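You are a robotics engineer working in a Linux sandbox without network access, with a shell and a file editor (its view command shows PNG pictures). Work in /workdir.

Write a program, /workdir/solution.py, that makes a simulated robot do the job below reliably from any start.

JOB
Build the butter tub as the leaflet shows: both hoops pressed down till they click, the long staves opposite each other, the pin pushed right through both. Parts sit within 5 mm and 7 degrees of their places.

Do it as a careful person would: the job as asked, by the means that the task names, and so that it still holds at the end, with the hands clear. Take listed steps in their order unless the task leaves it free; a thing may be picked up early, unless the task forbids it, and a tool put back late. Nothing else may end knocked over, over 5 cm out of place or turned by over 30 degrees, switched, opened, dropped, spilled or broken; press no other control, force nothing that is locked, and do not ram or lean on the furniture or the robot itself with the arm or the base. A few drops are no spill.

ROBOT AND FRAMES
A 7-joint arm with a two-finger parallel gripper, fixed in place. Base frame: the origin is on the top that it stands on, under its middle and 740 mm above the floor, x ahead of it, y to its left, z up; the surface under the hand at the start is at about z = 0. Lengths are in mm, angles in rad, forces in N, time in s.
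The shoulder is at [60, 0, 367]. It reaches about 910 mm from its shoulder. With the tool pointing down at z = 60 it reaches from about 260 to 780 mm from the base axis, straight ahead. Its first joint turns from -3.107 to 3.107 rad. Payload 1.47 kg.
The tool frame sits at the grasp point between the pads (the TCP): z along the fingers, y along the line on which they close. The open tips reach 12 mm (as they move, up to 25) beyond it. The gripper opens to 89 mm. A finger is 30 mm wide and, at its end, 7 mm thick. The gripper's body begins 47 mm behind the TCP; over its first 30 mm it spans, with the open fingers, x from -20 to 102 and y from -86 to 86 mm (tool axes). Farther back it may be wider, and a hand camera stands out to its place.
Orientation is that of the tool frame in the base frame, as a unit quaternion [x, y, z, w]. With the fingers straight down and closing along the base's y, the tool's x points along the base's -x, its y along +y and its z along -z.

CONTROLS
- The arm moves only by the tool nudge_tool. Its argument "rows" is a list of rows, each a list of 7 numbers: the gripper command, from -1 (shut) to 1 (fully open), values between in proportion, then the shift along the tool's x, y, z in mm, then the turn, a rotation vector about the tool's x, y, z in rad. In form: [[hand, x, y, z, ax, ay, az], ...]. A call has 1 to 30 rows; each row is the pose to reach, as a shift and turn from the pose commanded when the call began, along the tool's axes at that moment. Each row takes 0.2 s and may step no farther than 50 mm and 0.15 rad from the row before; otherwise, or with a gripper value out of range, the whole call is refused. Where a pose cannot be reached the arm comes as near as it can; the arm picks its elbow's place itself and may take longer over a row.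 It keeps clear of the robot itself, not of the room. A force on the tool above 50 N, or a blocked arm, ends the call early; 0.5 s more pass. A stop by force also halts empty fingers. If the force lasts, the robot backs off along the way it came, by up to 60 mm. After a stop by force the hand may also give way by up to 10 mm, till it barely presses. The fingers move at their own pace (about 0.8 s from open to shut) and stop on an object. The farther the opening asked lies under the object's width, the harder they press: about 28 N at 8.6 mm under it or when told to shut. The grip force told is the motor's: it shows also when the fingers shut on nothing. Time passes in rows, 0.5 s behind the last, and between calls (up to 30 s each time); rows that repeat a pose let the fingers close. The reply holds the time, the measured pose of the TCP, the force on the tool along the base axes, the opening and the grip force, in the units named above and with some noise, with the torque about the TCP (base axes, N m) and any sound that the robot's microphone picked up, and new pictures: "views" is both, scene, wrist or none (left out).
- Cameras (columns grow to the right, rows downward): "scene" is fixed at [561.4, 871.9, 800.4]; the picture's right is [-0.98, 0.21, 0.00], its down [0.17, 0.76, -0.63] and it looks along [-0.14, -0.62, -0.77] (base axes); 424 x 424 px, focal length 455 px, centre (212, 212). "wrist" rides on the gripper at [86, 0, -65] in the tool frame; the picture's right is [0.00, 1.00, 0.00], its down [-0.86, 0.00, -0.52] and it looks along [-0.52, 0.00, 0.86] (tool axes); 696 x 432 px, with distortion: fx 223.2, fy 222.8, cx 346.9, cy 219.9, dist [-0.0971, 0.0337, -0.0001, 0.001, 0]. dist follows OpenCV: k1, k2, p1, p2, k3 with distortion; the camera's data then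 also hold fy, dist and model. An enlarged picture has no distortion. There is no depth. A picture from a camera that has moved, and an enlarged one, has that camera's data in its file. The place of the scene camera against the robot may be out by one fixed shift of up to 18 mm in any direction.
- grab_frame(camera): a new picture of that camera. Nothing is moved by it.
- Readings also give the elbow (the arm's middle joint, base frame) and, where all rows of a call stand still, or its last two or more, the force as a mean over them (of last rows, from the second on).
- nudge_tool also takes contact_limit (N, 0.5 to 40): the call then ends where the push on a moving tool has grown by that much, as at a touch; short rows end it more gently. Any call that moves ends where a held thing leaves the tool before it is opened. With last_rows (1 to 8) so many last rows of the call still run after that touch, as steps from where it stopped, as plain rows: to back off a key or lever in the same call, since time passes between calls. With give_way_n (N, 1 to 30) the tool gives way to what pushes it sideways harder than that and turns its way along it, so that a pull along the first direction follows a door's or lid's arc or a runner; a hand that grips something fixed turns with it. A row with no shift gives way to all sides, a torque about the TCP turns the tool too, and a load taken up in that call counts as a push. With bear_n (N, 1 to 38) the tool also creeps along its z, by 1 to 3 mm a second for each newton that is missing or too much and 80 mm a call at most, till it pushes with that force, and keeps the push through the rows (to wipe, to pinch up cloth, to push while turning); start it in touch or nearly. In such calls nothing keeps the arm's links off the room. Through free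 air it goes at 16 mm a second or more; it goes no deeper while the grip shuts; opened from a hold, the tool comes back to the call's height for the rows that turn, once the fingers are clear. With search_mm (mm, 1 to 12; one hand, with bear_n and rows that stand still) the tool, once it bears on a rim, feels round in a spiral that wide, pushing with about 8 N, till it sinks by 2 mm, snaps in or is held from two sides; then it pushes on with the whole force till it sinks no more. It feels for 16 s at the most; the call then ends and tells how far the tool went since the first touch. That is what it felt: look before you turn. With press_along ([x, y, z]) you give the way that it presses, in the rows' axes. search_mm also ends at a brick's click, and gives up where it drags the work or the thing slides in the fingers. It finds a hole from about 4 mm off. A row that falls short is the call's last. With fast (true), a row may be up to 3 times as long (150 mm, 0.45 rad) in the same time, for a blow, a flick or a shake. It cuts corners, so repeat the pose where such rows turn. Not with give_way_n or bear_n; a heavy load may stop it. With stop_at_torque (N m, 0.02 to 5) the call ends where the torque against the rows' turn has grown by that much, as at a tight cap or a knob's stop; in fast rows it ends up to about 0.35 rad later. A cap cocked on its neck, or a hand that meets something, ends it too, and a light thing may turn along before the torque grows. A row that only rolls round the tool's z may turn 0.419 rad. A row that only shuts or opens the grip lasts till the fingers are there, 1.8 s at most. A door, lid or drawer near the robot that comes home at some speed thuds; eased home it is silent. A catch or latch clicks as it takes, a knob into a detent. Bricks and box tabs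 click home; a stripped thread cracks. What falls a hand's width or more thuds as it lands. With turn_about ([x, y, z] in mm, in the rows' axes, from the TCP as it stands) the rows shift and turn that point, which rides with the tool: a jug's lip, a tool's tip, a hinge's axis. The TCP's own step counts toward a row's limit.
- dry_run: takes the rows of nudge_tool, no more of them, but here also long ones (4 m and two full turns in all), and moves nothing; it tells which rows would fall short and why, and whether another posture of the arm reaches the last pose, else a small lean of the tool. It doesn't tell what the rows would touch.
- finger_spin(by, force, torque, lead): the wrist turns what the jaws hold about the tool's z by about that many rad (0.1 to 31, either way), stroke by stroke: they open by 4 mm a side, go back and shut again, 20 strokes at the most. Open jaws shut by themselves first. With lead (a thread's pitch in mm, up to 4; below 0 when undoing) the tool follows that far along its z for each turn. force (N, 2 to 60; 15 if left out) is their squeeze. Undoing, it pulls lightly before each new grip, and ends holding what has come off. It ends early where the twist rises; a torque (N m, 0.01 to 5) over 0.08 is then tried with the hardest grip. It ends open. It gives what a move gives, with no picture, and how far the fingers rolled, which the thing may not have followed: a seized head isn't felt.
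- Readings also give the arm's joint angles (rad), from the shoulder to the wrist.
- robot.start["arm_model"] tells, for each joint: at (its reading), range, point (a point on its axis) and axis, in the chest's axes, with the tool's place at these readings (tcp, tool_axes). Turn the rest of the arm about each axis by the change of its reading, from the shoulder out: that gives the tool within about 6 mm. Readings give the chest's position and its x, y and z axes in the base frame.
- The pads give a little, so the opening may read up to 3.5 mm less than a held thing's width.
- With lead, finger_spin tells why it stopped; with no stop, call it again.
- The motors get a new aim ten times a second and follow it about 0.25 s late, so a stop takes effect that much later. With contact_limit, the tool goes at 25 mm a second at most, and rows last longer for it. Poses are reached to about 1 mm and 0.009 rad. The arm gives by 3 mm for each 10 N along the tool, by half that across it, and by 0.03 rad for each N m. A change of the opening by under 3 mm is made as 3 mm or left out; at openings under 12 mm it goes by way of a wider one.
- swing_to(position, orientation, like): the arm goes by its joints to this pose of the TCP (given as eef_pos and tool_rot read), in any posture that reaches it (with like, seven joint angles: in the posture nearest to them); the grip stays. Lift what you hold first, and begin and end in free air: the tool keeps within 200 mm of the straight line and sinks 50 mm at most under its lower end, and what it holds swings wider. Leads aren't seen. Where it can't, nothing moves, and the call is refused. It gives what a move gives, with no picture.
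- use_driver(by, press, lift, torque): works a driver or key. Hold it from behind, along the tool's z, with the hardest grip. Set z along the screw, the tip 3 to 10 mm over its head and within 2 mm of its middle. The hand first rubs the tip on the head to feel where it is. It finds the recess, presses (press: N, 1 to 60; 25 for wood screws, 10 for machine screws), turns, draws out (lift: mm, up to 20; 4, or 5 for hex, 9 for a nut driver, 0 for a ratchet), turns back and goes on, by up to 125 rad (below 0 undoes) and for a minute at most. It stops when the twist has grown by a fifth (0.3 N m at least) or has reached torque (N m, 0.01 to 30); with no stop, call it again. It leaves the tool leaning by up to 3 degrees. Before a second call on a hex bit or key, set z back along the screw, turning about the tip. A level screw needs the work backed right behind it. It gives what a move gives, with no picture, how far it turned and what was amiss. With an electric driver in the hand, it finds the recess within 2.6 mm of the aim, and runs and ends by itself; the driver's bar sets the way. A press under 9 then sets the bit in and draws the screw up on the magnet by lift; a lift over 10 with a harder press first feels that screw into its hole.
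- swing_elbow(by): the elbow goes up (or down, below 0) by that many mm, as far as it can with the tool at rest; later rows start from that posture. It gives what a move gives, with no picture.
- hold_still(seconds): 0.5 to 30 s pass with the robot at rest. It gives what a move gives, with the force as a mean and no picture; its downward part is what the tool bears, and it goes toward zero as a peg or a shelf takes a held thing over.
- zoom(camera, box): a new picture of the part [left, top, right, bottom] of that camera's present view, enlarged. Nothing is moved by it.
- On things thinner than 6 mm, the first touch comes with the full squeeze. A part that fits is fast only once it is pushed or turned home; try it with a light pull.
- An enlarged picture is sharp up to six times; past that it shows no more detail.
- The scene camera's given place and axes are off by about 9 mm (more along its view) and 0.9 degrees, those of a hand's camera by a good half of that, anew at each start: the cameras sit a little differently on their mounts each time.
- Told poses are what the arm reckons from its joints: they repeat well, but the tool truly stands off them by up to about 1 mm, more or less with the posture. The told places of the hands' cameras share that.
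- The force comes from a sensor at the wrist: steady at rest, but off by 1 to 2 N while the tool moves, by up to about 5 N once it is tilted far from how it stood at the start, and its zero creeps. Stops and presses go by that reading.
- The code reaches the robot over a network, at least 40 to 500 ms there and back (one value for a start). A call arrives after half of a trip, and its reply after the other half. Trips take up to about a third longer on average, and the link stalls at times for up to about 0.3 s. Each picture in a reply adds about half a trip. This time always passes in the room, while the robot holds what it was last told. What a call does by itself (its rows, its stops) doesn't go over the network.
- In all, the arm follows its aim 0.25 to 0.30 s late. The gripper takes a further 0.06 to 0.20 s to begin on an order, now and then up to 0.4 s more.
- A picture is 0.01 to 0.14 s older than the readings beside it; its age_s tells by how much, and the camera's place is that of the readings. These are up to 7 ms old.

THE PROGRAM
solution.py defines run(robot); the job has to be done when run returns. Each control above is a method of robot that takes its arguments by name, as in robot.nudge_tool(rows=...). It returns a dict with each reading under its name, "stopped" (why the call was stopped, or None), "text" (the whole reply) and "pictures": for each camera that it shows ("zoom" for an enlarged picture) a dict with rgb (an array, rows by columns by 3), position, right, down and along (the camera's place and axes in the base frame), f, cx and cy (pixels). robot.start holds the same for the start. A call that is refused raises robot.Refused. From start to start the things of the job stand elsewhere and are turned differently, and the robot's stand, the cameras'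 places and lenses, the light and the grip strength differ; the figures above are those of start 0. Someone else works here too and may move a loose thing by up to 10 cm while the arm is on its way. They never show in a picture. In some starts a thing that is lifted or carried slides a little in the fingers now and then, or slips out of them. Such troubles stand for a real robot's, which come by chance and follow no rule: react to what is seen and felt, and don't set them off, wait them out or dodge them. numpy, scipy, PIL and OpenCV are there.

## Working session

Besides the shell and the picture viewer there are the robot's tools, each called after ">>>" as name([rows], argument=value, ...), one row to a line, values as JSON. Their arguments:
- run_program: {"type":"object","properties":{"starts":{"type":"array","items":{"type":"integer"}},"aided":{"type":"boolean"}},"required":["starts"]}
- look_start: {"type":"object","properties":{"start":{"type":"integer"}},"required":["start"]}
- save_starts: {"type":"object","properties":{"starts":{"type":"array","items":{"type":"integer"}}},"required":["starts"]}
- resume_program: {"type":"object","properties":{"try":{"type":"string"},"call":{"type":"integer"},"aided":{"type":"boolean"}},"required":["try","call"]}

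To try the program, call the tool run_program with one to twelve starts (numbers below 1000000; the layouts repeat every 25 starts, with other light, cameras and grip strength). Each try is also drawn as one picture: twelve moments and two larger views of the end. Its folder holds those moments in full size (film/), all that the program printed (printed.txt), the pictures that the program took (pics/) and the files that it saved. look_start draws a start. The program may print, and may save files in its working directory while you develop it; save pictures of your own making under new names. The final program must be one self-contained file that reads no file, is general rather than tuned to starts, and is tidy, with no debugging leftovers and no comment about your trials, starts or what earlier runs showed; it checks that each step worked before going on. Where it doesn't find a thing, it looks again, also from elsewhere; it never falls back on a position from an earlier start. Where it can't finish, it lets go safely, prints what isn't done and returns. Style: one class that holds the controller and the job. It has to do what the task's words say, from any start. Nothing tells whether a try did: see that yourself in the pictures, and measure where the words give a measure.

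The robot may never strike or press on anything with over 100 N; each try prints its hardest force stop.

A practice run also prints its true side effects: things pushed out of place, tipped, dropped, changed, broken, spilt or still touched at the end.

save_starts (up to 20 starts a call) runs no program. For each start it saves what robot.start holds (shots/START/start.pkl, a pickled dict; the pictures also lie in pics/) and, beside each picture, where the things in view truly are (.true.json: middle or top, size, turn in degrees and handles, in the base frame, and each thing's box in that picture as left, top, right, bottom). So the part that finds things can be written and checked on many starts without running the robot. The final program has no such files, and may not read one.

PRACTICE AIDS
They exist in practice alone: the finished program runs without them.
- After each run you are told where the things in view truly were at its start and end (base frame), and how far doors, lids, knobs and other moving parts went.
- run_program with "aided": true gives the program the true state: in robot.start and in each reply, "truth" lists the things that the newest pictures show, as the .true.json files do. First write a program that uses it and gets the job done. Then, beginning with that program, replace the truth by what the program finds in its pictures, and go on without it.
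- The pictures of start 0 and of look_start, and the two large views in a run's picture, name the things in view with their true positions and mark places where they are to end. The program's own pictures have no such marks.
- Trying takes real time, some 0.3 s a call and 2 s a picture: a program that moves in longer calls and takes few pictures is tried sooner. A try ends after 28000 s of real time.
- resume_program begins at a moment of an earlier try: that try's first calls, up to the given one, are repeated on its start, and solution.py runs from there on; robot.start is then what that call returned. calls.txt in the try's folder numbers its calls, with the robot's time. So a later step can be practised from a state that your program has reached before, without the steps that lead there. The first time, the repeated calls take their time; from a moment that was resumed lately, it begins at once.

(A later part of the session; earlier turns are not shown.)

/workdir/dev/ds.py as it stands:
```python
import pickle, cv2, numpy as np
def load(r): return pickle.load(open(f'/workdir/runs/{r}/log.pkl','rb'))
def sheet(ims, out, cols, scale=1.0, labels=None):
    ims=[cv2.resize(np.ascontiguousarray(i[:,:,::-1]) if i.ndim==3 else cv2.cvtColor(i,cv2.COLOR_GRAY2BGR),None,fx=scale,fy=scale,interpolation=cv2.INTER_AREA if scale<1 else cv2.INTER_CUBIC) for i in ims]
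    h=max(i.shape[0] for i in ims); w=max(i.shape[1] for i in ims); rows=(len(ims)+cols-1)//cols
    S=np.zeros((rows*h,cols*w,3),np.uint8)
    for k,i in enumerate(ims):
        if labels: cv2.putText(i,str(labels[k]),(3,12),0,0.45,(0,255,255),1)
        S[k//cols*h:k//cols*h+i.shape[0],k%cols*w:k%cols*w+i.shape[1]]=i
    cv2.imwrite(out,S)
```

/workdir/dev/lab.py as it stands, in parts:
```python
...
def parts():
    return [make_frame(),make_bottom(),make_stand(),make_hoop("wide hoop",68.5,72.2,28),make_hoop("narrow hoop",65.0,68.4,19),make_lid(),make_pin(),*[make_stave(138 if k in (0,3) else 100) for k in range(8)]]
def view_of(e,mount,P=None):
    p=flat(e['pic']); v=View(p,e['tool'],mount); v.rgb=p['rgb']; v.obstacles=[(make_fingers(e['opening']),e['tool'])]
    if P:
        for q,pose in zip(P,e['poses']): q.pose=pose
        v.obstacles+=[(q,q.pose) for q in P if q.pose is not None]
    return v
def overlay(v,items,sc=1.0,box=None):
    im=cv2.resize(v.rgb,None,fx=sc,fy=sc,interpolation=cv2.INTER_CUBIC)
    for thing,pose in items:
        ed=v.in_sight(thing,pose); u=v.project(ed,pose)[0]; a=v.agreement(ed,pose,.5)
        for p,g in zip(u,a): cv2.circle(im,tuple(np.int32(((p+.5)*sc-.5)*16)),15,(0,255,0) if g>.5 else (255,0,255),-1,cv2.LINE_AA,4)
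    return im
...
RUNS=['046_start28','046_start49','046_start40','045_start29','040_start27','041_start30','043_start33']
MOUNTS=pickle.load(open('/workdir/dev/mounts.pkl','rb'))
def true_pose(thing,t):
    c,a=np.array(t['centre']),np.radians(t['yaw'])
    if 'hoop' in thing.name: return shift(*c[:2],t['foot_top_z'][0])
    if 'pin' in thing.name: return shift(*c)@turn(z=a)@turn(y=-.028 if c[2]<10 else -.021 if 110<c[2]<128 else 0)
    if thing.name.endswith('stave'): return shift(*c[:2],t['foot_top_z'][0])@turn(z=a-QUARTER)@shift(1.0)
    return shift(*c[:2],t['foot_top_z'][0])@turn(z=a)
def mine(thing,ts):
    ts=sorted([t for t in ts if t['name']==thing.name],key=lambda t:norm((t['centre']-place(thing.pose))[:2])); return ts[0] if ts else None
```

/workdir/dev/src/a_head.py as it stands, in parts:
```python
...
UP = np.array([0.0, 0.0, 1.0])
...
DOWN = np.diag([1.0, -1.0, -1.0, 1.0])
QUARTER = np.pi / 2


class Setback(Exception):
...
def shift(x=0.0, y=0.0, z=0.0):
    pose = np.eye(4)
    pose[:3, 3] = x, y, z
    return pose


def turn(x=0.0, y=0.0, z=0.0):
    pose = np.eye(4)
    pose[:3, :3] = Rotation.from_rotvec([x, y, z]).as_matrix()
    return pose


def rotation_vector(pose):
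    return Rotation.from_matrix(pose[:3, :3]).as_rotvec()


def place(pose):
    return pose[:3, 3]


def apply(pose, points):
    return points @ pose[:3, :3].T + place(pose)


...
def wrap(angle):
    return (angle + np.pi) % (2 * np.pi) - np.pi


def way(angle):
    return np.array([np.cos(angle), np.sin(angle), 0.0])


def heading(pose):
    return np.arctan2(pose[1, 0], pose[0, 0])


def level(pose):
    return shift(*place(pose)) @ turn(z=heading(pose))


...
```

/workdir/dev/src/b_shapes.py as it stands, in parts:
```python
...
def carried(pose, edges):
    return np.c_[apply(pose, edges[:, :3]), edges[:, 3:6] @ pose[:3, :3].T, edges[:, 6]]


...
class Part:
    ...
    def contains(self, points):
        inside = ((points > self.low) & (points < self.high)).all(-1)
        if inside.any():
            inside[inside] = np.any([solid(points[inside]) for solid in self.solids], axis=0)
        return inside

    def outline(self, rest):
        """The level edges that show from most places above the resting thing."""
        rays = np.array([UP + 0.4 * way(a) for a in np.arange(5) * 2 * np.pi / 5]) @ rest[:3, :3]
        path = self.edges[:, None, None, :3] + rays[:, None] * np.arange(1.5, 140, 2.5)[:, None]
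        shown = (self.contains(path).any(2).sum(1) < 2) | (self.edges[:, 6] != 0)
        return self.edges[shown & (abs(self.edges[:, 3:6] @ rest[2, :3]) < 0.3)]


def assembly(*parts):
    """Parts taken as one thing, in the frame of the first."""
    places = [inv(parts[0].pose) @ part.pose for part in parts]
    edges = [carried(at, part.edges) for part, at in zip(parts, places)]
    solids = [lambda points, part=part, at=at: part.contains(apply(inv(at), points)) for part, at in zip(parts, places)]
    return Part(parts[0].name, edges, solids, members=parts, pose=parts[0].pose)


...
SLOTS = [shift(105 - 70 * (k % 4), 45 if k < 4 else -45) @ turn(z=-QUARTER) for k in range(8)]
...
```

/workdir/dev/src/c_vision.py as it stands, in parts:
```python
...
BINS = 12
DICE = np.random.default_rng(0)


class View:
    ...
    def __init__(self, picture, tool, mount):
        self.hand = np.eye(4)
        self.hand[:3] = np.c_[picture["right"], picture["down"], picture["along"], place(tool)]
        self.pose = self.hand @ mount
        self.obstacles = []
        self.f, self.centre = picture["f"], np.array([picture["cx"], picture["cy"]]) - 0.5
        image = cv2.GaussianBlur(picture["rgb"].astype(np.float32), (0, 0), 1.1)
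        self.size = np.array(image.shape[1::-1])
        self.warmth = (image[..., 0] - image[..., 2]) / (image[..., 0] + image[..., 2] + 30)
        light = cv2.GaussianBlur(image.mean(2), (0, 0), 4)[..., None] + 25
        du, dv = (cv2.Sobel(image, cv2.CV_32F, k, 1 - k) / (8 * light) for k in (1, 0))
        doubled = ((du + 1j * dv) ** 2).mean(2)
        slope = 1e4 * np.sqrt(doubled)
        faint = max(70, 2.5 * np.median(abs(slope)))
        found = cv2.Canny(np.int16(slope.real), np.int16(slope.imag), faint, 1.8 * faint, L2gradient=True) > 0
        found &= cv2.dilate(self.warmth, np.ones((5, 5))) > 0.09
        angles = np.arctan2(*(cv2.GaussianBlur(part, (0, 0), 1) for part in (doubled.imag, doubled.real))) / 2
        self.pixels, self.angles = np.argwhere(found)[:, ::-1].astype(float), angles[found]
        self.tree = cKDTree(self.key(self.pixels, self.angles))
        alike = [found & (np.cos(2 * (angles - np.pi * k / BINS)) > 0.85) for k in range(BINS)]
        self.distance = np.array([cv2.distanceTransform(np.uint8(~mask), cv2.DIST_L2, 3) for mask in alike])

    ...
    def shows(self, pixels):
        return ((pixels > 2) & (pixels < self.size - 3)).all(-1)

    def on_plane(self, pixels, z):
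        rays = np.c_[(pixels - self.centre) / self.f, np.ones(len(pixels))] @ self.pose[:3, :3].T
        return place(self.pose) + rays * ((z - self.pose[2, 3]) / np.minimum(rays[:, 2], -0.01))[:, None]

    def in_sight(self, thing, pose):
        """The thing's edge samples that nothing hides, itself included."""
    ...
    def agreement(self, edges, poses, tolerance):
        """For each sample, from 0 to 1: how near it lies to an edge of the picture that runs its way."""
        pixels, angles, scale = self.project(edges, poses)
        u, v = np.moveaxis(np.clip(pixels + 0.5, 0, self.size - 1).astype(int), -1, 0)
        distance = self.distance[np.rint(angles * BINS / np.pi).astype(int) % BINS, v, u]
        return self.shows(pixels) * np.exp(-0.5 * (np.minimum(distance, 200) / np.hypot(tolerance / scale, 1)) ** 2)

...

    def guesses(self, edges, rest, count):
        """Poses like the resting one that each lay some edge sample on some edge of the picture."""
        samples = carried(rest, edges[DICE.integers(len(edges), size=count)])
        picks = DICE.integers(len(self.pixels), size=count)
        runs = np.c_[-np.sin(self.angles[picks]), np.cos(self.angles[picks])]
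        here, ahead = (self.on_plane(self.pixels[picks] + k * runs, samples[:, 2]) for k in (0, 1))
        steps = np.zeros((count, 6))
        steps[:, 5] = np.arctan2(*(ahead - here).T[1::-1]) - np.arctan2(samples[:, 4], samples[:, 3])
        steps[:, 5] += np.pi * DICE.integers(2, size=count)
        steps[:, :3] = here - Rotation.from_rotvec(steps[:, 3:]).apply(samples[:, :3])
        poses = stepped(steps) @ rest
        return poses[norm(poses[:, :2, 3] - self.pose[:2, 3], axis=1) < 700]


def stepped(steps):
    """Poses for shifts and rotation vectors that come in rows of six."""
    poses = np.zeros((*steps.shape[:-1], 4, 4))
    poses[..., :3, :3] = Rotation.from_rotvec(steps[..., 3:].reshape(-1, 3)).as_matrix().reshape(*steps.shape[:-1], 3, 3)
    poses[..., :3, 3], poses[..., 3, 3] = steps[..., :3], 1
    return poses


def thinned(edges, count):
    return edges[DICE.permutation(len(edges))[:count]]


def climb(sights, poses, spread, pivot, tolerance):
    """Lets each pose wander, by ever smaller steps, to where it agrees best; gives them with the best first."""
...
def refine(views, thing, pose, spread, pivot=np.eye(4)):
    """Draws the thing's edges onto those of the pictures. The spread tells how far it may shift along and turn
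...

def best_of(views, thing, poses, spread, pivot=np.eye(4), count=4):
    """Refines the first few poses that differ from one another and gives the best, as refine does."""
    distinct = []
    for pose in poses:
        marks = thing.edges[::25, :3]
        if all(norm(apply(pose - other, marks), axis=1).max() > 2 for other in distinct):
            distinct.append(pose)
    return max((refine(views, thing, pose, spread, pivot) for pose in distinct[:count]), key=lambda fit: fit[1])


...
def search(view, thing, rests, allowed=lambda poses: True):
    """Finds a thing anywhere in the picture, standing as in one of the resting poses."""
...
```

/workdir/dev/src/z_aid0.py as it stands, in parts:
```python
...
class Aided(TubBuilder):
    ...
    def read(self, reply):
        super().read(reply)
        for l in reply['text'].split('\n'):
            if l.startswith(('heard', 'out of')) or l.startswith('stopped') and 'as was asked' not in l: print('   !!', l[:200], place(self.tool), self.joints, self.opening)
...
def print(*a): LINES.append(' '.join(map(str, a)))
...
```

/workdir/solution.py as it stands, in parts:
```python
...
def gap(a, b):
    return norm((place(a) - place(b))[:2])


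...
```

```bash
cd /workdir/dev; cat > t9.py <<'E'
from lab import *
import sys,collections
R=collections.defaultdict(list)
def rests(q):
    if 'pin' in q.name: return [shift(z=22),shift(z=6.3)@turn(y=-.028)]
    return [np.eye(4)]
for r in RUNS:
    d=load(r); M=MOUNTS[r]; P=parts()
    for i,e in enumerate(d['log'][:27]):
        if e['kind'] not in ('wide','find'): continue
        v=view_of(e,M); P[2].pose=np.eye(4)
        for k,st in enumerate(P[7:]): st.pose=SLOTS[k]@shift(1,0,8)
        for q in [assembly(P[2],*P[7:]),*P[3:7]]:
            t=[t for t in e['truth'] if t['name']==q.name]; t0=time.time()
            pose,s=search(v,q,rests(q)); dt=time.time()-t0
            if t and t[0]['foot_top_z'][0]>1 and 'hoop' in q.name: continue
            T=true_pose(q,t[0]) if t else None
            if t:
                vis=len(v.in_sight(q,T))/len(q.edges); st=refine([v],q,T,np.array([2,2,0,0,0,.01]))[1]; dist=norm(place(T)-place(v.pose))
                ok=gap(T,pose)<8 and (abs(wrap(heading(T)-heading(pose)))<.1 or q.name in('wide hoop','narrow hoop','tub lid'))
                R[q.name,'hit' if ok else 'miss'].append((s,gap(T,pose),dt))
                if not ok: print(r,i,q.name,'miss s %.2f true s %.2f vis %.2f dist %d gap %d'%(s,st,vis,dist,gap(T,pose)))
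            else: R[q.name,'absent'].append((s,0,dt))
for k in sorted(R): a=np.array(R[k]); print(k,len(a),np.sort(a[:,0])[[0,len(a)//4,len(a)//2,-1]],a[:,1].max().round(1),a[:,2].mean().round(1))
E
time python t9.py
```

```text
046_start28 0 wide hoop miss s 0.47 true s 0.64 vis 0.74 dist 530 gap 203
046_start28 0 narrow hoop miss s 0.51 true s 0.26 vis 0.74 dist 697 gap 233
046_start28 0 tub lid miss s 0.33 true s 0.00 vis 0.00 dist 556 gap 586
046_start28 0 locking pin miss s 0.56 true s 0.55 vis 0.92 dist 565 gap 491
046_start28 5 tub lid miss s 0.35 true s 0.41 vis 0.70 dist 984 gap 979
046_start28 5 locking pin miss s 0.61 true s 0.51 vis 0.90 dist 365 gap 539
046_start28 6 wide hoop miss s 0.41 true s 0.40 vis 0.73 dist 685 gap 211
046_start28 6 narrow hoop miss s 0.38 true s 0.73 vis 0.74 dist 857 gap 402
046_start28 6 tub lid miss s 0.32 true s 0.00 vis 0.00 dist 453 gap 586
046_start28 6 locking pin miss s 0.55 true s 0.00 vis 0.92 dist 769 gap 844
046_start28 7 narrow hoop miss s 0.40 true s 0.31 vis 0.04 dist 260 gap 208
046_start28 7 tub lid miss s 0.31 true s 0.36 vis 0.65 dist 899 gap 583
046_start28 14 narrow hoop miss s 0.36 true s 0.64 vis 0.14 dist 277 gap 437
046_start28 14 tub lid miss s 0.26 true s 0.07 vis 0.70 dist 951 gap 521
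046_start28 14 locking pin miss s 0.66 true s 0.63 vis 0.87 dist 220 gap 607
046_start28 26 narrow hoop miss s 0.30 true s 0.00 vis 0.00 dist 702 gap 978
046_start28 26 locking pin miss s 0.59 true s 0.00 vis 0.00 dist 538 gap 915
046_start49 0 wide hoop miss s 0.39 true s 0.62 vis 0.74 dist 714 gap 220
046_start49 0 narrow hoop miss s 0.48 true s 0.09 vis 0.09 dist 862 gap 212
046_start49 0 locking pin miss s 0.59 true s 0.00 vis 0.00 dist 724 gap 571
046_start49 1 wide hoop miss s 0.41 true s 0.34 vis 0.07 dist 461 gap 208
046_start49 1 narrow hoop miss s 0.23 true s 0.00 vis 0.00 dist 579 gap 896
046_start49 1 locking pin miss s 0.49 true s 0.00 vis 0.00 dist 538 gap 561
046_start49 6 narrow hoop miss s 0.36 true s 0.00 vis 0.00 dist 609 gap 195
046_start49 6 locking pin miss s 0.55 true s 0.26 vis 0.20 dist 745 gap 1206
046_start49 7 narrow hoop miss s 0.50 true s 0.36 vis 0.36 dist 878 gap 212
046_start49 7 locking pin miss s 0.56 true s 0.07 vis 0.22 dist 718 gap 1119
046_start49 8 tub lid miss s 0.46 true s 0.10 vis 0.19 dist 786 gap 528
046_start49 8 locking pin miss s 0.57 true s 0.33 vis 0.91 dist 430 gap 602
046_start49 12 tub lid miss s 0.32 true s 0.08 vis 0.19 dist 787 gap 903
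046_start49 12 locking pin miss s 0.59 true s 0.25 vis 0.91 dist 431 gap 605
046_start49 19 narrow hoop miss s 0.36 true s 0.00 vis 0.00 dist 330 gap 371
046_start49 19 tub lid miss s 0.30 true s 0.41 vis 0.44 dist 738 gap 520
046_start49 24 narrow hoop miss s 0.38 true s 0.00 vis 0.00 dist 331 gap 372
046_start49 24 tub lid miss s 0.31 true s 0.41 vis 0.43 dist 739 gap 520
046_start40 0 stave stand miss s 0.26 true s 0.37 vis 0.12 dist 421 gap 812
046_start40 0 narrow hoop miss s 0.50 true s 0.42 vis 0.74 dist 634 gap 205
046_start40 0 tub lid miss s 0.37 true s 0.00 vis 0.00 dist 570 gap 730
046_start40 5 narrow hoop miss s 0.48 true s 0.67 vis 0.75 dist 495 gap 183
046_start40 5 tub lid miss s 0.36 true s 0.19 vis 0.48 dist 943 gap 923
046_start40 5 locking pin miss s 0.61 true s 0.46 vis 0.91 dist 400 gap 572
046_start40 6 wide hoop miss s 0.43 true s 0.31 vis 0.74 dist 637 gap 208
046_start40 6 tub lid miss s 0.41 true s 0.00 vis 0.00 dist 551 gap 935
046_start40 6 locking pin miss s 0.49 true s 0.00 vis 0.92 dist 744 gap 536
046_start40 7 narrow hoop miss s 0.41 true s 0.66 vis 0.24 dist 290 gap 380
046_start40 7 tub lid miss s 0.30 true s 0.09 vis 0.68 dist 840 gap 743
046_start40 7 locking pin miss s 0.58 true s 0.63 vis 0.52 dist 213 gap 665
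046_start40 14 tub lid miss s 0.25 true s 0.02 vis 0.60 dist 933 gap 519
046_start40 14 locking pin miss s 0.57 true s 0.57 vis 0.82 dist 230 gap 474
045_start29 0 narrow hoop miss s 0.47 true s 0.61 vis 0.75 dist 548 gap 217
045_start29 0 tub lid miss s 0.35 true s 0.29 vis 0.71 dist 813 gap 916
045_start29 0 locking pin miss s 0.59 true s 0.61 vis 0.94 dist 413 gap 542
045_start29 5 narrow hoop miss s 0.48 true s 0.63 vis 0.75 dist 547 gap 212
045_start29 5 tub lid miss s 0.34 true s 0.36 vis 0.71 dist 926 gap 716
045_start29 5 locking pin miss s 0.59 true s 0.60 vis 0.90 dist 392 gap 561
045_start29 6 wide hoop miss s 0.38 true s 0.46 vis 0.74 dist 672 gap 199
045_start29 6 narrow hoop miss s 0.46 true s 0.16 vis 0.74 dist 824 gap 232
045_start29 6 tub lid miss s 0.28 true s 0.00 vis 0.00 dist 446 gap 544
045_start29 6 locking pin miss s 0.49 true s 0.00 vis 0.91 dist 838 gap 980
045_start29 7 narrow hoop miss s 0.35 true s 0.39 vis 0.09 dist 296 gap 205
045_start29 7 tub lid miss s 0.37 true s 0.26 vis 0.68 dist 867 gap 534
045_start29 7 locking pin miss s 0.59 true s 0.63 vis 0.76 dist 241 gap 578
045_start29 14 narrow hoop miss s 0.35 true s 0.64 vis 0.26 dist 322 gap 421
045_start29 14 tub lid miss s 0.27 true s 0.33 vis 0.67 dist 963 gap 488
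045_start29 14 locking pin miss s 0.62 true s 0.69 vis 0.92 dist 237 gap 584
045_start29 26 narrow hoop miss s 0.43 true s 0.00 vis 0.00 dist 701 gap 396
045_start29 26 locking pin miss s 0.58 true s 0.00 vis 0.00 dist 689 gap 697
040_start27 0 narrow hoop miss s 0.50 true s 0.67 vis 0.75 dist 501 gap 218
040_start27 0 tub lid miss s 0.37 true s 0.11 vis 0.17 dist 865 gap 946
040_start27 0 locking pin miss s 0.59 true s 0.47 vis 0.92 dist 361 gap 695
040_start27 5 narrow hoop miss s 0.48 true s 0.70 vis 0.75 dist 512 gap 214
040_start27 5 tub lid miss s 0.35 true s 0.25 vis 0.70 dist 960 gap 948
040_start27 5 locking pin miss s 0.61 true s 0.52 vis 0.93 dist 377 gap 685
040_start27 6 wide hoop miss s 0.41 true s 0.29 vis 0.74 dist 661 gap 219
040_start27 6 narrow hoop miss s 0.35 true s 0.38 vis 0.74 dist 799 gap 409
040_start27 6 tub lid miss s 0.26 true s 0.00 vis 0.00 dist 520 gap 540
040_start27 6 locking pin miss s 0.52 true s 0.54 vis 0.92 dist 753 gap 910
040_start27 7 narrow hoop miss s 0.41 true s 0.66 vis 0.19 dist 272 gap 215
040_start27 7 tub lid miss s 0.29 true s 0.16 vis 0.67 dist 858 gap 519
040_start27 14 narrow hoop miss s 0.32 true s 0.19 vis 0.12 dist 378 gap 444
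040_start27 14 tub lid miss s 0.29 true s 0.05 vis 0.66 dist 887 gap 508
040_start27 14 locking pin miss s 0.61 true s 0.56 vis 0.92 dist 229 gap 617
040_start27 25 narrow hoop miss s 0.39 true s 0.00 vis 0.00 dist 745 gap 425
040_start27 25 locking pin miss s 0.57 true s 0.00 vis 0.00 dist 564 gap 584
041_start30 0 wide hoop miss s 0.47 true s 0.59 vis 0.75 dist 540 gap 183
041_start30 0 narrow hoop miss s 0.49 true s 0.00 vis 0.74 dist 717 gap 247
041_start30 0 tub lid miss s 0.32 true s 0.00 vis 0.00 dist 498 gap 530
041_start30 0 locking pin miss s 0.51 true s 0.56 vis 0.92 dist 538 gap 453
041_start30 5 narrow hoop miss s 0.49 true s 0.65 vis 0.75 dist 486 gap 223
041_start30 5 tub lid miss s 0.34 true s 0.54 vis 0.73 dist 942 gap 918
041_start30 5 locking pin miss s 0.54 true s 0.46 vis 0.92 dist 386 gap 715
041_start30 6 wide hoop miss s 0.43 true s 0.30 vis 0.74 dist 672 gap 193
041_start30 6 narrow hoop miss s 0.38 true s 0.47 vis 0.74 dist 849 gap 398
041_start30 6 tub lid miss s 0.31 true s 0.00 vis 0.00 dist 427 gap 529
041_start30 6 locking pin miss s 0.38 true s 0.26 vis 0.92 dist 715 gap 350
041_start30 7 narrow hoop miss s 0.43 true s 0.00 vis 0.00 dist 270 gap 397
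041_start30 7 tub lid miss s 0.31 true s 0.37 vis 0.69 dist 817 gap 700
041_start30 7 locking pin miss s 0.58 true s 0.60 vis 0.89 dist 276 gap 584
041_start30 14 narrow hoop miss s 0.37 true s 0.00 vis 0.00 dist 329 gap 417
041_start30 14 tub lid miss s 0.33 true s 0.04 vis 0.68 dist 837 gap 492
041_start30 14 locking pin miss s 0.59 true s 0.56 vis 0.84 dist 225 gap 596
041_start30 25 narrow hoop miss s 0.28 true s 0.00 vis 0.00 dist 702 gap 911
041_start30 25 locking pin miss s 0.44 true s 0.00 vis 0.00 dist 560 gap 457
043_start33 0 narrow hoop miss s 0.50 true s 0.60 vis 0.75 dist 606 gap 211
043_start33 0 tub lid miss s 0.30 true s 0.37 vis 0.66 dist 588 gap 829
043_start33 5 tub lid miss s 0.36 true s 0.55 vis 0.76 dist 882 gap 840
043_start33 5 locking pin miss s 0.57 true s 0.47 vis 0.92 dist 383 gap 705
043_start33 6 wide hoop miss s 0.41 true s 0.33 vis 0.73 dist 696 gap 213
043_start33 6 narrow hoop miss s 0.33 true s 0.57 vis 0.74 dist 843 gap 379
043_start33 6 tub lid miss s 0.28 true s 0.52 vis 0.23 dist 430 gap 477
043_start33 6 locking pin miss s 0.50 true s 0.50 vis 0.92 dist 737 gap 870
043_start33 7 narrow hoop miss s 0.39 true s 0.72 vis 0.21 dist 262 gap 198
043_start33 7 tub lid miss s 0.28 true s 0.51 vis 0.68 dist 795 gap 464
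043_start33 7 locking pin miss s 0.59 true s 0.58 vis 0.92 dist 267 gap 507
043_start33 14 narrow hoop miss s 0.38 true s 0.13 vis 0.03 dist 319 gap 407
043_start33 14 tub lid miss s 0.30 true s 0.06 vis 0.68 dist 794 gap 353
043_start33 14 locking pin miss s 0.58 true s 0.60 vis 0.90 dist 230 gap 595
('locking pin', 'hit') 6 [0.56 0.57 0.63 0.66] 2.0 1.2
('locking pin', 'miss') 36 [0.38 0.55 0.58 0.66] 1206.2 1.2
('narrow hoop', 'hit') 6 [0.7  0.73 0.74 0.75] 3.1 0.5
('narrow hoop', 'miss') 36 [0.23 0.36 0.4  0.51] 978.4 0.5
('stave stand', 'absent') 28 [0.08 0.14 0.19 0.56] 0.0 1.4
('stave stand', 'hit') 13 [0.46 0.51 0.54 0.58] 1.8 1.3
('stave stand', 'miss') 1 [0.26 0.26 0.26 0.26] 812.3 1.3
('tub lid', 'hit') 8 [0.34 0.54 0.57 0.61] 5.8 0.5
('tub lid', 'miss') 34 [0.25 0.29 0.32 0.46] 979.2 0.6
('wide hoop', 'hit') 20 [0.66 0.7  0.72 0.79] 3.6 0.5
('wide hoop', 'miss') 10 [0.38 0.41 0.41 0.47] 220.7 0.5
real	3m6.156s
user	3m48.634s
sys	0m1.391s
```

```bash
cd /workdir/dev; python - <<'E'
s=open('src/b_shapes.py').read()
old=s[s.index('    def outline(self'):s.index('def assembly')]
new='''    def looks(self, rest):
        """Of the resting thing: the level edges that show from most places above, points in it and points around it."""
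        rays = np.array([UP + 0.4 * way(a) for a in np.arange(5) * 2 * np.pi / 5]) @ rest[:3, :3]
        path = self.edges[:, None, None, :3] + rays[:, None] * np.arange(1.5, 140, 2.5)[:, None]
        shown = (self.contains(path).any(2).sum(1) < 2) | (self.edges[:, 6] != 0)
        inside = DICE.uniform(self.low, self.high, (8000, 3))
        inside = inside[self.contains(inside)]
        standing = apply(rest, inside)
        around = DICE.uniform(standing.min(0) - 26, standing.max(0) + 26, (2000, 3)) * (1, 1, 0) + standing[:, 2].mean() * UP
        off = cKDTree(standing[:, :2]).query(around[:, :2])[0]
        outline = self.edges[shown & (abs(self.edges[:, 3:6] @ rest[2, :3]) < 0.3)]
        return DICE.permutation(outline), inside, apply(inv(rest), around[(off > 16) & (off < 26)])


'''
open('src/b_shapes.py','w').write(s.replace(old,new))
s=open('src/a_head.py').read().replace("QUARTER = np.pi / 2\n","QUARTER = np.pi / 2\nDICE = np.random.default_rng(0)\n"); open('src/a_head.py','w').write(s)
s=open('src/c_vision.py').read().replace('DICE = np.random.default_rng(0)\n','')
s=s.replace('''        self.tree = cKDTree''','''        self.by_table = cv2.erode(self.warmth, np.ones((7, 7)))[found] < 0.02
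        self.tree = cKDTree''')
old=s[s.index('    def guesses'):s.index('def stepped')]
new='''    def woodenness(self, points, poses):
        """For each point, from 0 to 1: how much the picture shows wood or copper there rather than the table."""
        seen = inv(self.pose) @ poses
        points = points @ seen[..., :3, :3].swapaxes(-1, -2) + seen[..., None, :3, 3]
        pixels = points[..., :2] * self.f / np.maximum(points[..., 2:], 1) + self.centre
        u, v = np.moveaxis(np.clip(pixels + 0.5, 0, self.size - 1).astype(int), -1, 0)
        return np.where(self.shows(pixels), np.clip(self.warmth[v, u] / 0.12, 0, 1), 0.5)

    def guesses(self, edges, rest, near, reach):
        """Poses like the resting one that each lay some edge sample on an outline of the picture near the place."""
        offs = norm((self.on_plane(self.pixels, 10) - near)[:, :2], axis=1)
        picks = np.flatnonzero(self.by_table & (offs < reach + 70))
        picks = np.repeat(picks, min(60, 90000 // (len(picks) + 1)))
        samples = carried(rest, edges[DICE.integers(len(edges), size=len(picks))])
        runs = np.c_[-np.sin(self.angles[picks]), np.cos(self.angles[picks])]
        here, ahead = (self.on_plane(self.pixels[picks] + k * runs, samples[:, 2]) for k in (0, 1))
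        steps = np.zeros((len(picks), 6))
        steps[:, 5] = np.arctan2(*(ahead - here).T[1::-1]) - np.arctan2(samples[:, 4], samples[:, 3])
        steps[:, 5] += np.pi * DICE.integers(2, size=len(picks))
        steps[:, :3] = here - Rotation.from_rotvec(steps[:, 3:]).apply(samples[:, :3])
        poses = stepped(steps) @ rest
        return poses[norm(poses[:, :2, 3] - near[:2], axis=1) < reach]


'''
s=s.replace(old,new)
old=s[s.index('def best_of'):]
new='''def refine_distinct(views, thing, poses, spread, pivot, count):
    """Refines the first few poses that differ from one another."""
    distinct = []
    for pose in poses:
        if all(norm(apply(pose - other, thing.edges[::25, :3]), axis=1).max() > 2 for other in distinct):
            distinct.append(pose)
    return [refine(views, thing, pose, spread, pivot) for pose in distinct[:count]]


def best(fits):
    return max(fits, key=lambda fit: fit[1], default=(None, 0))


def locate(views, thing, spread, pivot=np.eye(4)):
    """Finds a thing near where it is thought to be; gives what refine gives."""
    spread = np.array(spread, float)
    sights = [(view, DICE.permutation(view.in_sight(thing, thing.pose))[:150]) for view in views]
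    seeds = thing.pose @ pivot @ stepped(DICE.normal(size=(24, 6)) * spread * 0.7) @ inv(pivot)
    poses = climb(sights, seeds, spread / 2, pivot, spread[:3].max() / 3)
    return best(refine_distinct(views, thing, [thing.pose, *poses], spread, pivot, 4))


def search(view, thing, rests, near, reach):
    """Finds a thing by shape and colour within reach of a place, standing as in one of the resting poses."""
    spread, fits = np.array([4, 4, 0, 0, 0, 0.05 * thing.turns]), []
    for rest in rests:
        edges, inside, around = thing.looks(rest)

        def colour(poses, count):
            wood, more_wood = (view.woodenness(points[:count], poses).mean(-1) for points in (inside, around))
            return wood * (1 - more_wood)
        poses = view.guesses(edges, rest, near, reach)
        for count, keep in ((10, 6000), (60, 100)):
            merit = colour(poses, count) * view.agreement(edges[:count], poses, 3).sum(1)
            poses = poses[np.argsort(-merit)[:keep]]
        if len(poses):
            pivot = inv(rest) @ level(rest)
            poses = climb([(view, edges[:90])], poses, spread, pivot, 3)
            poses = poses[np.argsort(-colour(poses, 99) * view.agreement(edges, poses, 1).sum(1))]
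            fits += [(pose, share * colour(pose, 300)) for pose, share in refine_distinct([view], thing, poses, spread, pivot, 5)]
    return best(fits)
'''
s=s.replace(old,new)
s=s.replace('''def thinned(edges, count):
    return edges[DICE.permutation(len(edges))[:count]]


''','')
open('src/c_vision.py','w').write(s)
s=open('t9.py').read().replace('search(v,q,rests(q))','search(v,q,rests(q),place(v.pose),450)').replace("            if t and t[0]","            if pose is None: pose=np.eye(4)\n            if t and t[0]")
s=s.replace("R[q.name,'hit' if ok else 'miss']","far=gap(T,v.pose)>430 or vis<.5 or st<.4\n                R[q.name,'hit' if ok else 'absent' if far else 'miss']").replace("if not ok: print","if not ok and not far: print")
s=s.replace("q in [assembly(P[2],*P[7:]),*P[3:7]]","q in [assembly(P[2],*P[7:]),*P[3:7]][::-1]")
open('t9.py','w').write(s)
E
time python t9.py | cut -c1-110 | tail -40
```

```text
('locking pin', 'absent') 16 [0.22 0.24 0.27 0.31] 655.1 1.7
('locking pin', 'hit') 26 [0.4  0.47 0.55 0.69] 3.5 1.7
('narrow hoop', 'absent') 30 [0.04 0.07 0.12 0.4 ] 978.4 0.8
('narrow hoop', 'hit') 12 [0.28 0.56 0.67 0.74] 3.1 0.7
('stave stand', 'absent') 29 [0.03 0.05 0.07 0.3 ] 334.4 1.5
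('stave stand', 'hit') 13 [0.2  0.33 0.36 0.42] 1.8 1.4
('tub lid', 'absent') 35 [0.06 0.08 0.09 0.13] 889.1 0.8
('tub lid', 'hit') 7 [0.22 0.49 0.56 0.6 ] 3.4 0.7
('wide hoop', 'absent') 9 [0.05 0.05 0.07 0.08] 407.3 0.7
('wide hoop', 'hit') 21 [0.42 0.61 0.65 0.77] 3.3 0.8
real	4m1.028s
user	4m46.069s
sys	0m7.223s
```

```bash
cd /workdir/dev; export OMP_NUM_THREADS=1 OPENBLAS_NUM_THREADS=1; cat > t10.py <<'E'
from lab import *
import sys,collections
R=collections.defaultdict(list); ims=[];lab=[]
for r in RUNS[:6]:
    d=load(r); M=MOUNTS[r]; P=parts()
    for i,e in enumerate(d['log']):
        if e['kind']!='held': continue
        v=view_of(e,M,P); q=P[e['index']]; t=mine(q,e['truth'])
        if t is None: continue
        mid=np.array([-1.0,0,q.height/2]) if q.name.endswith('stave') else np.array([0,0,0 if 'pin' in q.name else q.height/2])
        t0=time.time(); piv=inv(e['held'])
        pose,s=locate([v],q,(5,.5,8,.01,.1,.01),piv)
        err=apply(inv(e['tool']),apply(pose,mid))-apply(inv(e['tool']),np.array(t['centre'])); ch=inv(piv)@inv(q.pose)@pose@piv
        tilt=np.degrees(np.arccos(min(1,pose[2,2])))
        R[q.name].append([*err,np.degrees(rotation_vector(ch)[1]),s,time.time()-t0])
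        if s<.5 or norm(err)>2.5 or norm(place(ch))>3 or abs(rotation_vector(ch)[1])>.035:
            print(r,i,q.name,'err',err,'ch',place(ch),np.degrees(rotation_vector(ch))[1].round(1),'tilt %.1f'%tilt,t['tilt'],round(s,2))
            if norm(err)>2.5: ims.append(overlay(v,[(q,pose)])); lab.append(f'{r} {i}')
for k,a in R.items(): a=np.array(a); print(k,len(a),'med',np.median(a,0),'sd',a.std(0)[:3],'min s',a[:,4].min().round(2))
if ims: sheet(ims[:6],'a.png',3,.9,lab)
E
python t10.py | cut -c1-150
```

```text
046_start28 94 locking pin err [-0.15 -1.01  0.82] ch [-0.93 -0.82  1.1 ] 2.3 tilt 1.1 22 0.73
046_start28 110 locking pin err [-2.19 -0.05  2.26] ch [-2.17 -0.49  2.18] -0.7 tilt 1.0 23 0.77
046_start28 116 locking pin err [-2.11  0.95  1.21] ch [-1.55 -0.48  1.59] -0.4 tilt 1.3 23 0.77
046_start28 117 locking pin err [-2.53  0.29  1.77] ch [-2.02 -0.65  2.04] -0.1 tilt 0.2 23 0.79
046_start49 29 locking pin err [ 0.71 -0.01  1.35] ch [-0.78  0.07  4.04] 1.9 tilt 4.6 2 0.85
046_start49 35 locking pin err [0.58 0.34 3.5 ] ch [0.93 0.31 1.79] -1.2 tilt 0.5 23 0.76
046_start49 40 locking pin err [0.65 1.04 1.13] ch [ 1.33  0.32 -0.05] -2.4 tilt 2.6 23 0.71
046_start49 41 locking pin err [ 1.18 -0.5   2.03] ch [2.23 0.28 2.7 ] -3.7 tilt 2.1 23 0.8
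046_start49 59 short stave err [ 0.44 -0.1  -1.63] ch [ 0.9  -0.45  3.81] -1.2 tilt 1.8 1 0.71
046_start49 66 short stave err [ 0.84  0.37 -1.37] ch [1.45 0.93 2.86] -2.0 tilt 2.0 1 0.8
046_start40 19 locking pin err [-0.27 -0.14  2.82] ch [-0.41  0.02  3.48] 0.9 tilt 1.0 1 0.65
046_start40 20 locking pin err [ 0.02 -1.27  1.21] ch [ 1.28 -0.75  0.61] -2.8 tilt 2.8 1 0.69
046_start40 24 locking pin err [ 1.5  -0.45 -5.22] ch [ 3.36 -0.42 -3.91] -5.4 tilt 5.4 0 0.74
045_start29 20 locking pin err [ 0.72 -0.16  1.82] ch [ 0.53 -0.08  2.94] 3.8 tilt 4.0 1 0.67
045_start29 43 short stave err [-0.47 -0.63  0.8 ] ch [-0.7   0.01  6.81] -0.1 tilt 0.5 1 0.71
045_start29 49 short stave err [-1.37  0.12  0.05] ch [-4.65 -0.28  9.07] 4.0 tilt 4.0 4 0.8
045_start29 51 short stave err [-0.5  -0.12  1.02] ch [-7.06 -0.34 -0.24] 7.9 tilt 7.7 8 0.79
045_start29 53 short stave err [ 3.33  0.15 -0.28] ch [-4.69 -0.17 -0.09] 10.4 tilt 10.7 16 0.63
040_start27 18 locking pin err [ 0.54 -0.01  0.46] ch [ 1.34 -0.33  0.43] -2.4 tilt 2.5 1 0.71
040_start27 24 locking pin err [ 0.41 -0.32 -0.99] ch [ 2.53  0.08 -1.1 ] -4.4 tilt 2.7 21 0.79
040_start27 29 long stave err [-0.29  0.49  1.1 ] ch [-0.7   0.21 15.7 ] 1.2 tilt 1.2 1 0.67
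040_start27 49 short stave err [ 1.15 -0.32 -1.29] ch [1.45 0.28 3.54] -0.6 tilt 1.0 1 0.8
040_start27 62 short stave err [ 1.59 -0.08 -2.06] ch [ 1.76 -0.41 -1.34] -0.8 tilt 1.3 0 0.71
040_start27 63 short stave err [ 1.39  0.16 -1.12] ch [ 1.46 -0.37  3.19] -0.6 tilt 0.7 0 0.68
040_start27 74 short stave err [ 1.59 -0.54  1.31] ch [ 1.72 -0.45 -0.18] 0.8 tilt 1.0 0 0.48
041_start30 19 locking pin err [-0.28 -0.73  0.85] ch [0.76 0.24 0.81] -2.1 tilt 2.2 0 0.72
wide hoop 12 med [-0.07 -0.06  0.52 -0.12  0.83  0.26] sd [0.42 0.64 0.5 ] min s 0.72
locking pin 33 med [ 0.4  -0.26  0.46 -0.13  0.74  0.19] sd [1.04 0.56 1.5 ] min s 0.63
long stave 25 med [ 0.23 -0.2  -0.02 -0.28  0.74  0.24] sd [0.62 0.52 0.92] min s 0.58
short stave 49 med [-0.04 -0.12  0.03 -0.29  0.76  0.21] sd [0.87 0.3  0.99] min s 0.48
narrow hoop 2 med [ 0.75  0.19  0.06 -0.04  0.83  0.23] sd [0.56 0.33 0.1 ] min s 0.81
tub lid 2 med [-1.01 -0.51 -0.59 -0.18  0.77  0.26] sd [0.29 0.06 0.08] min s 0.76
```

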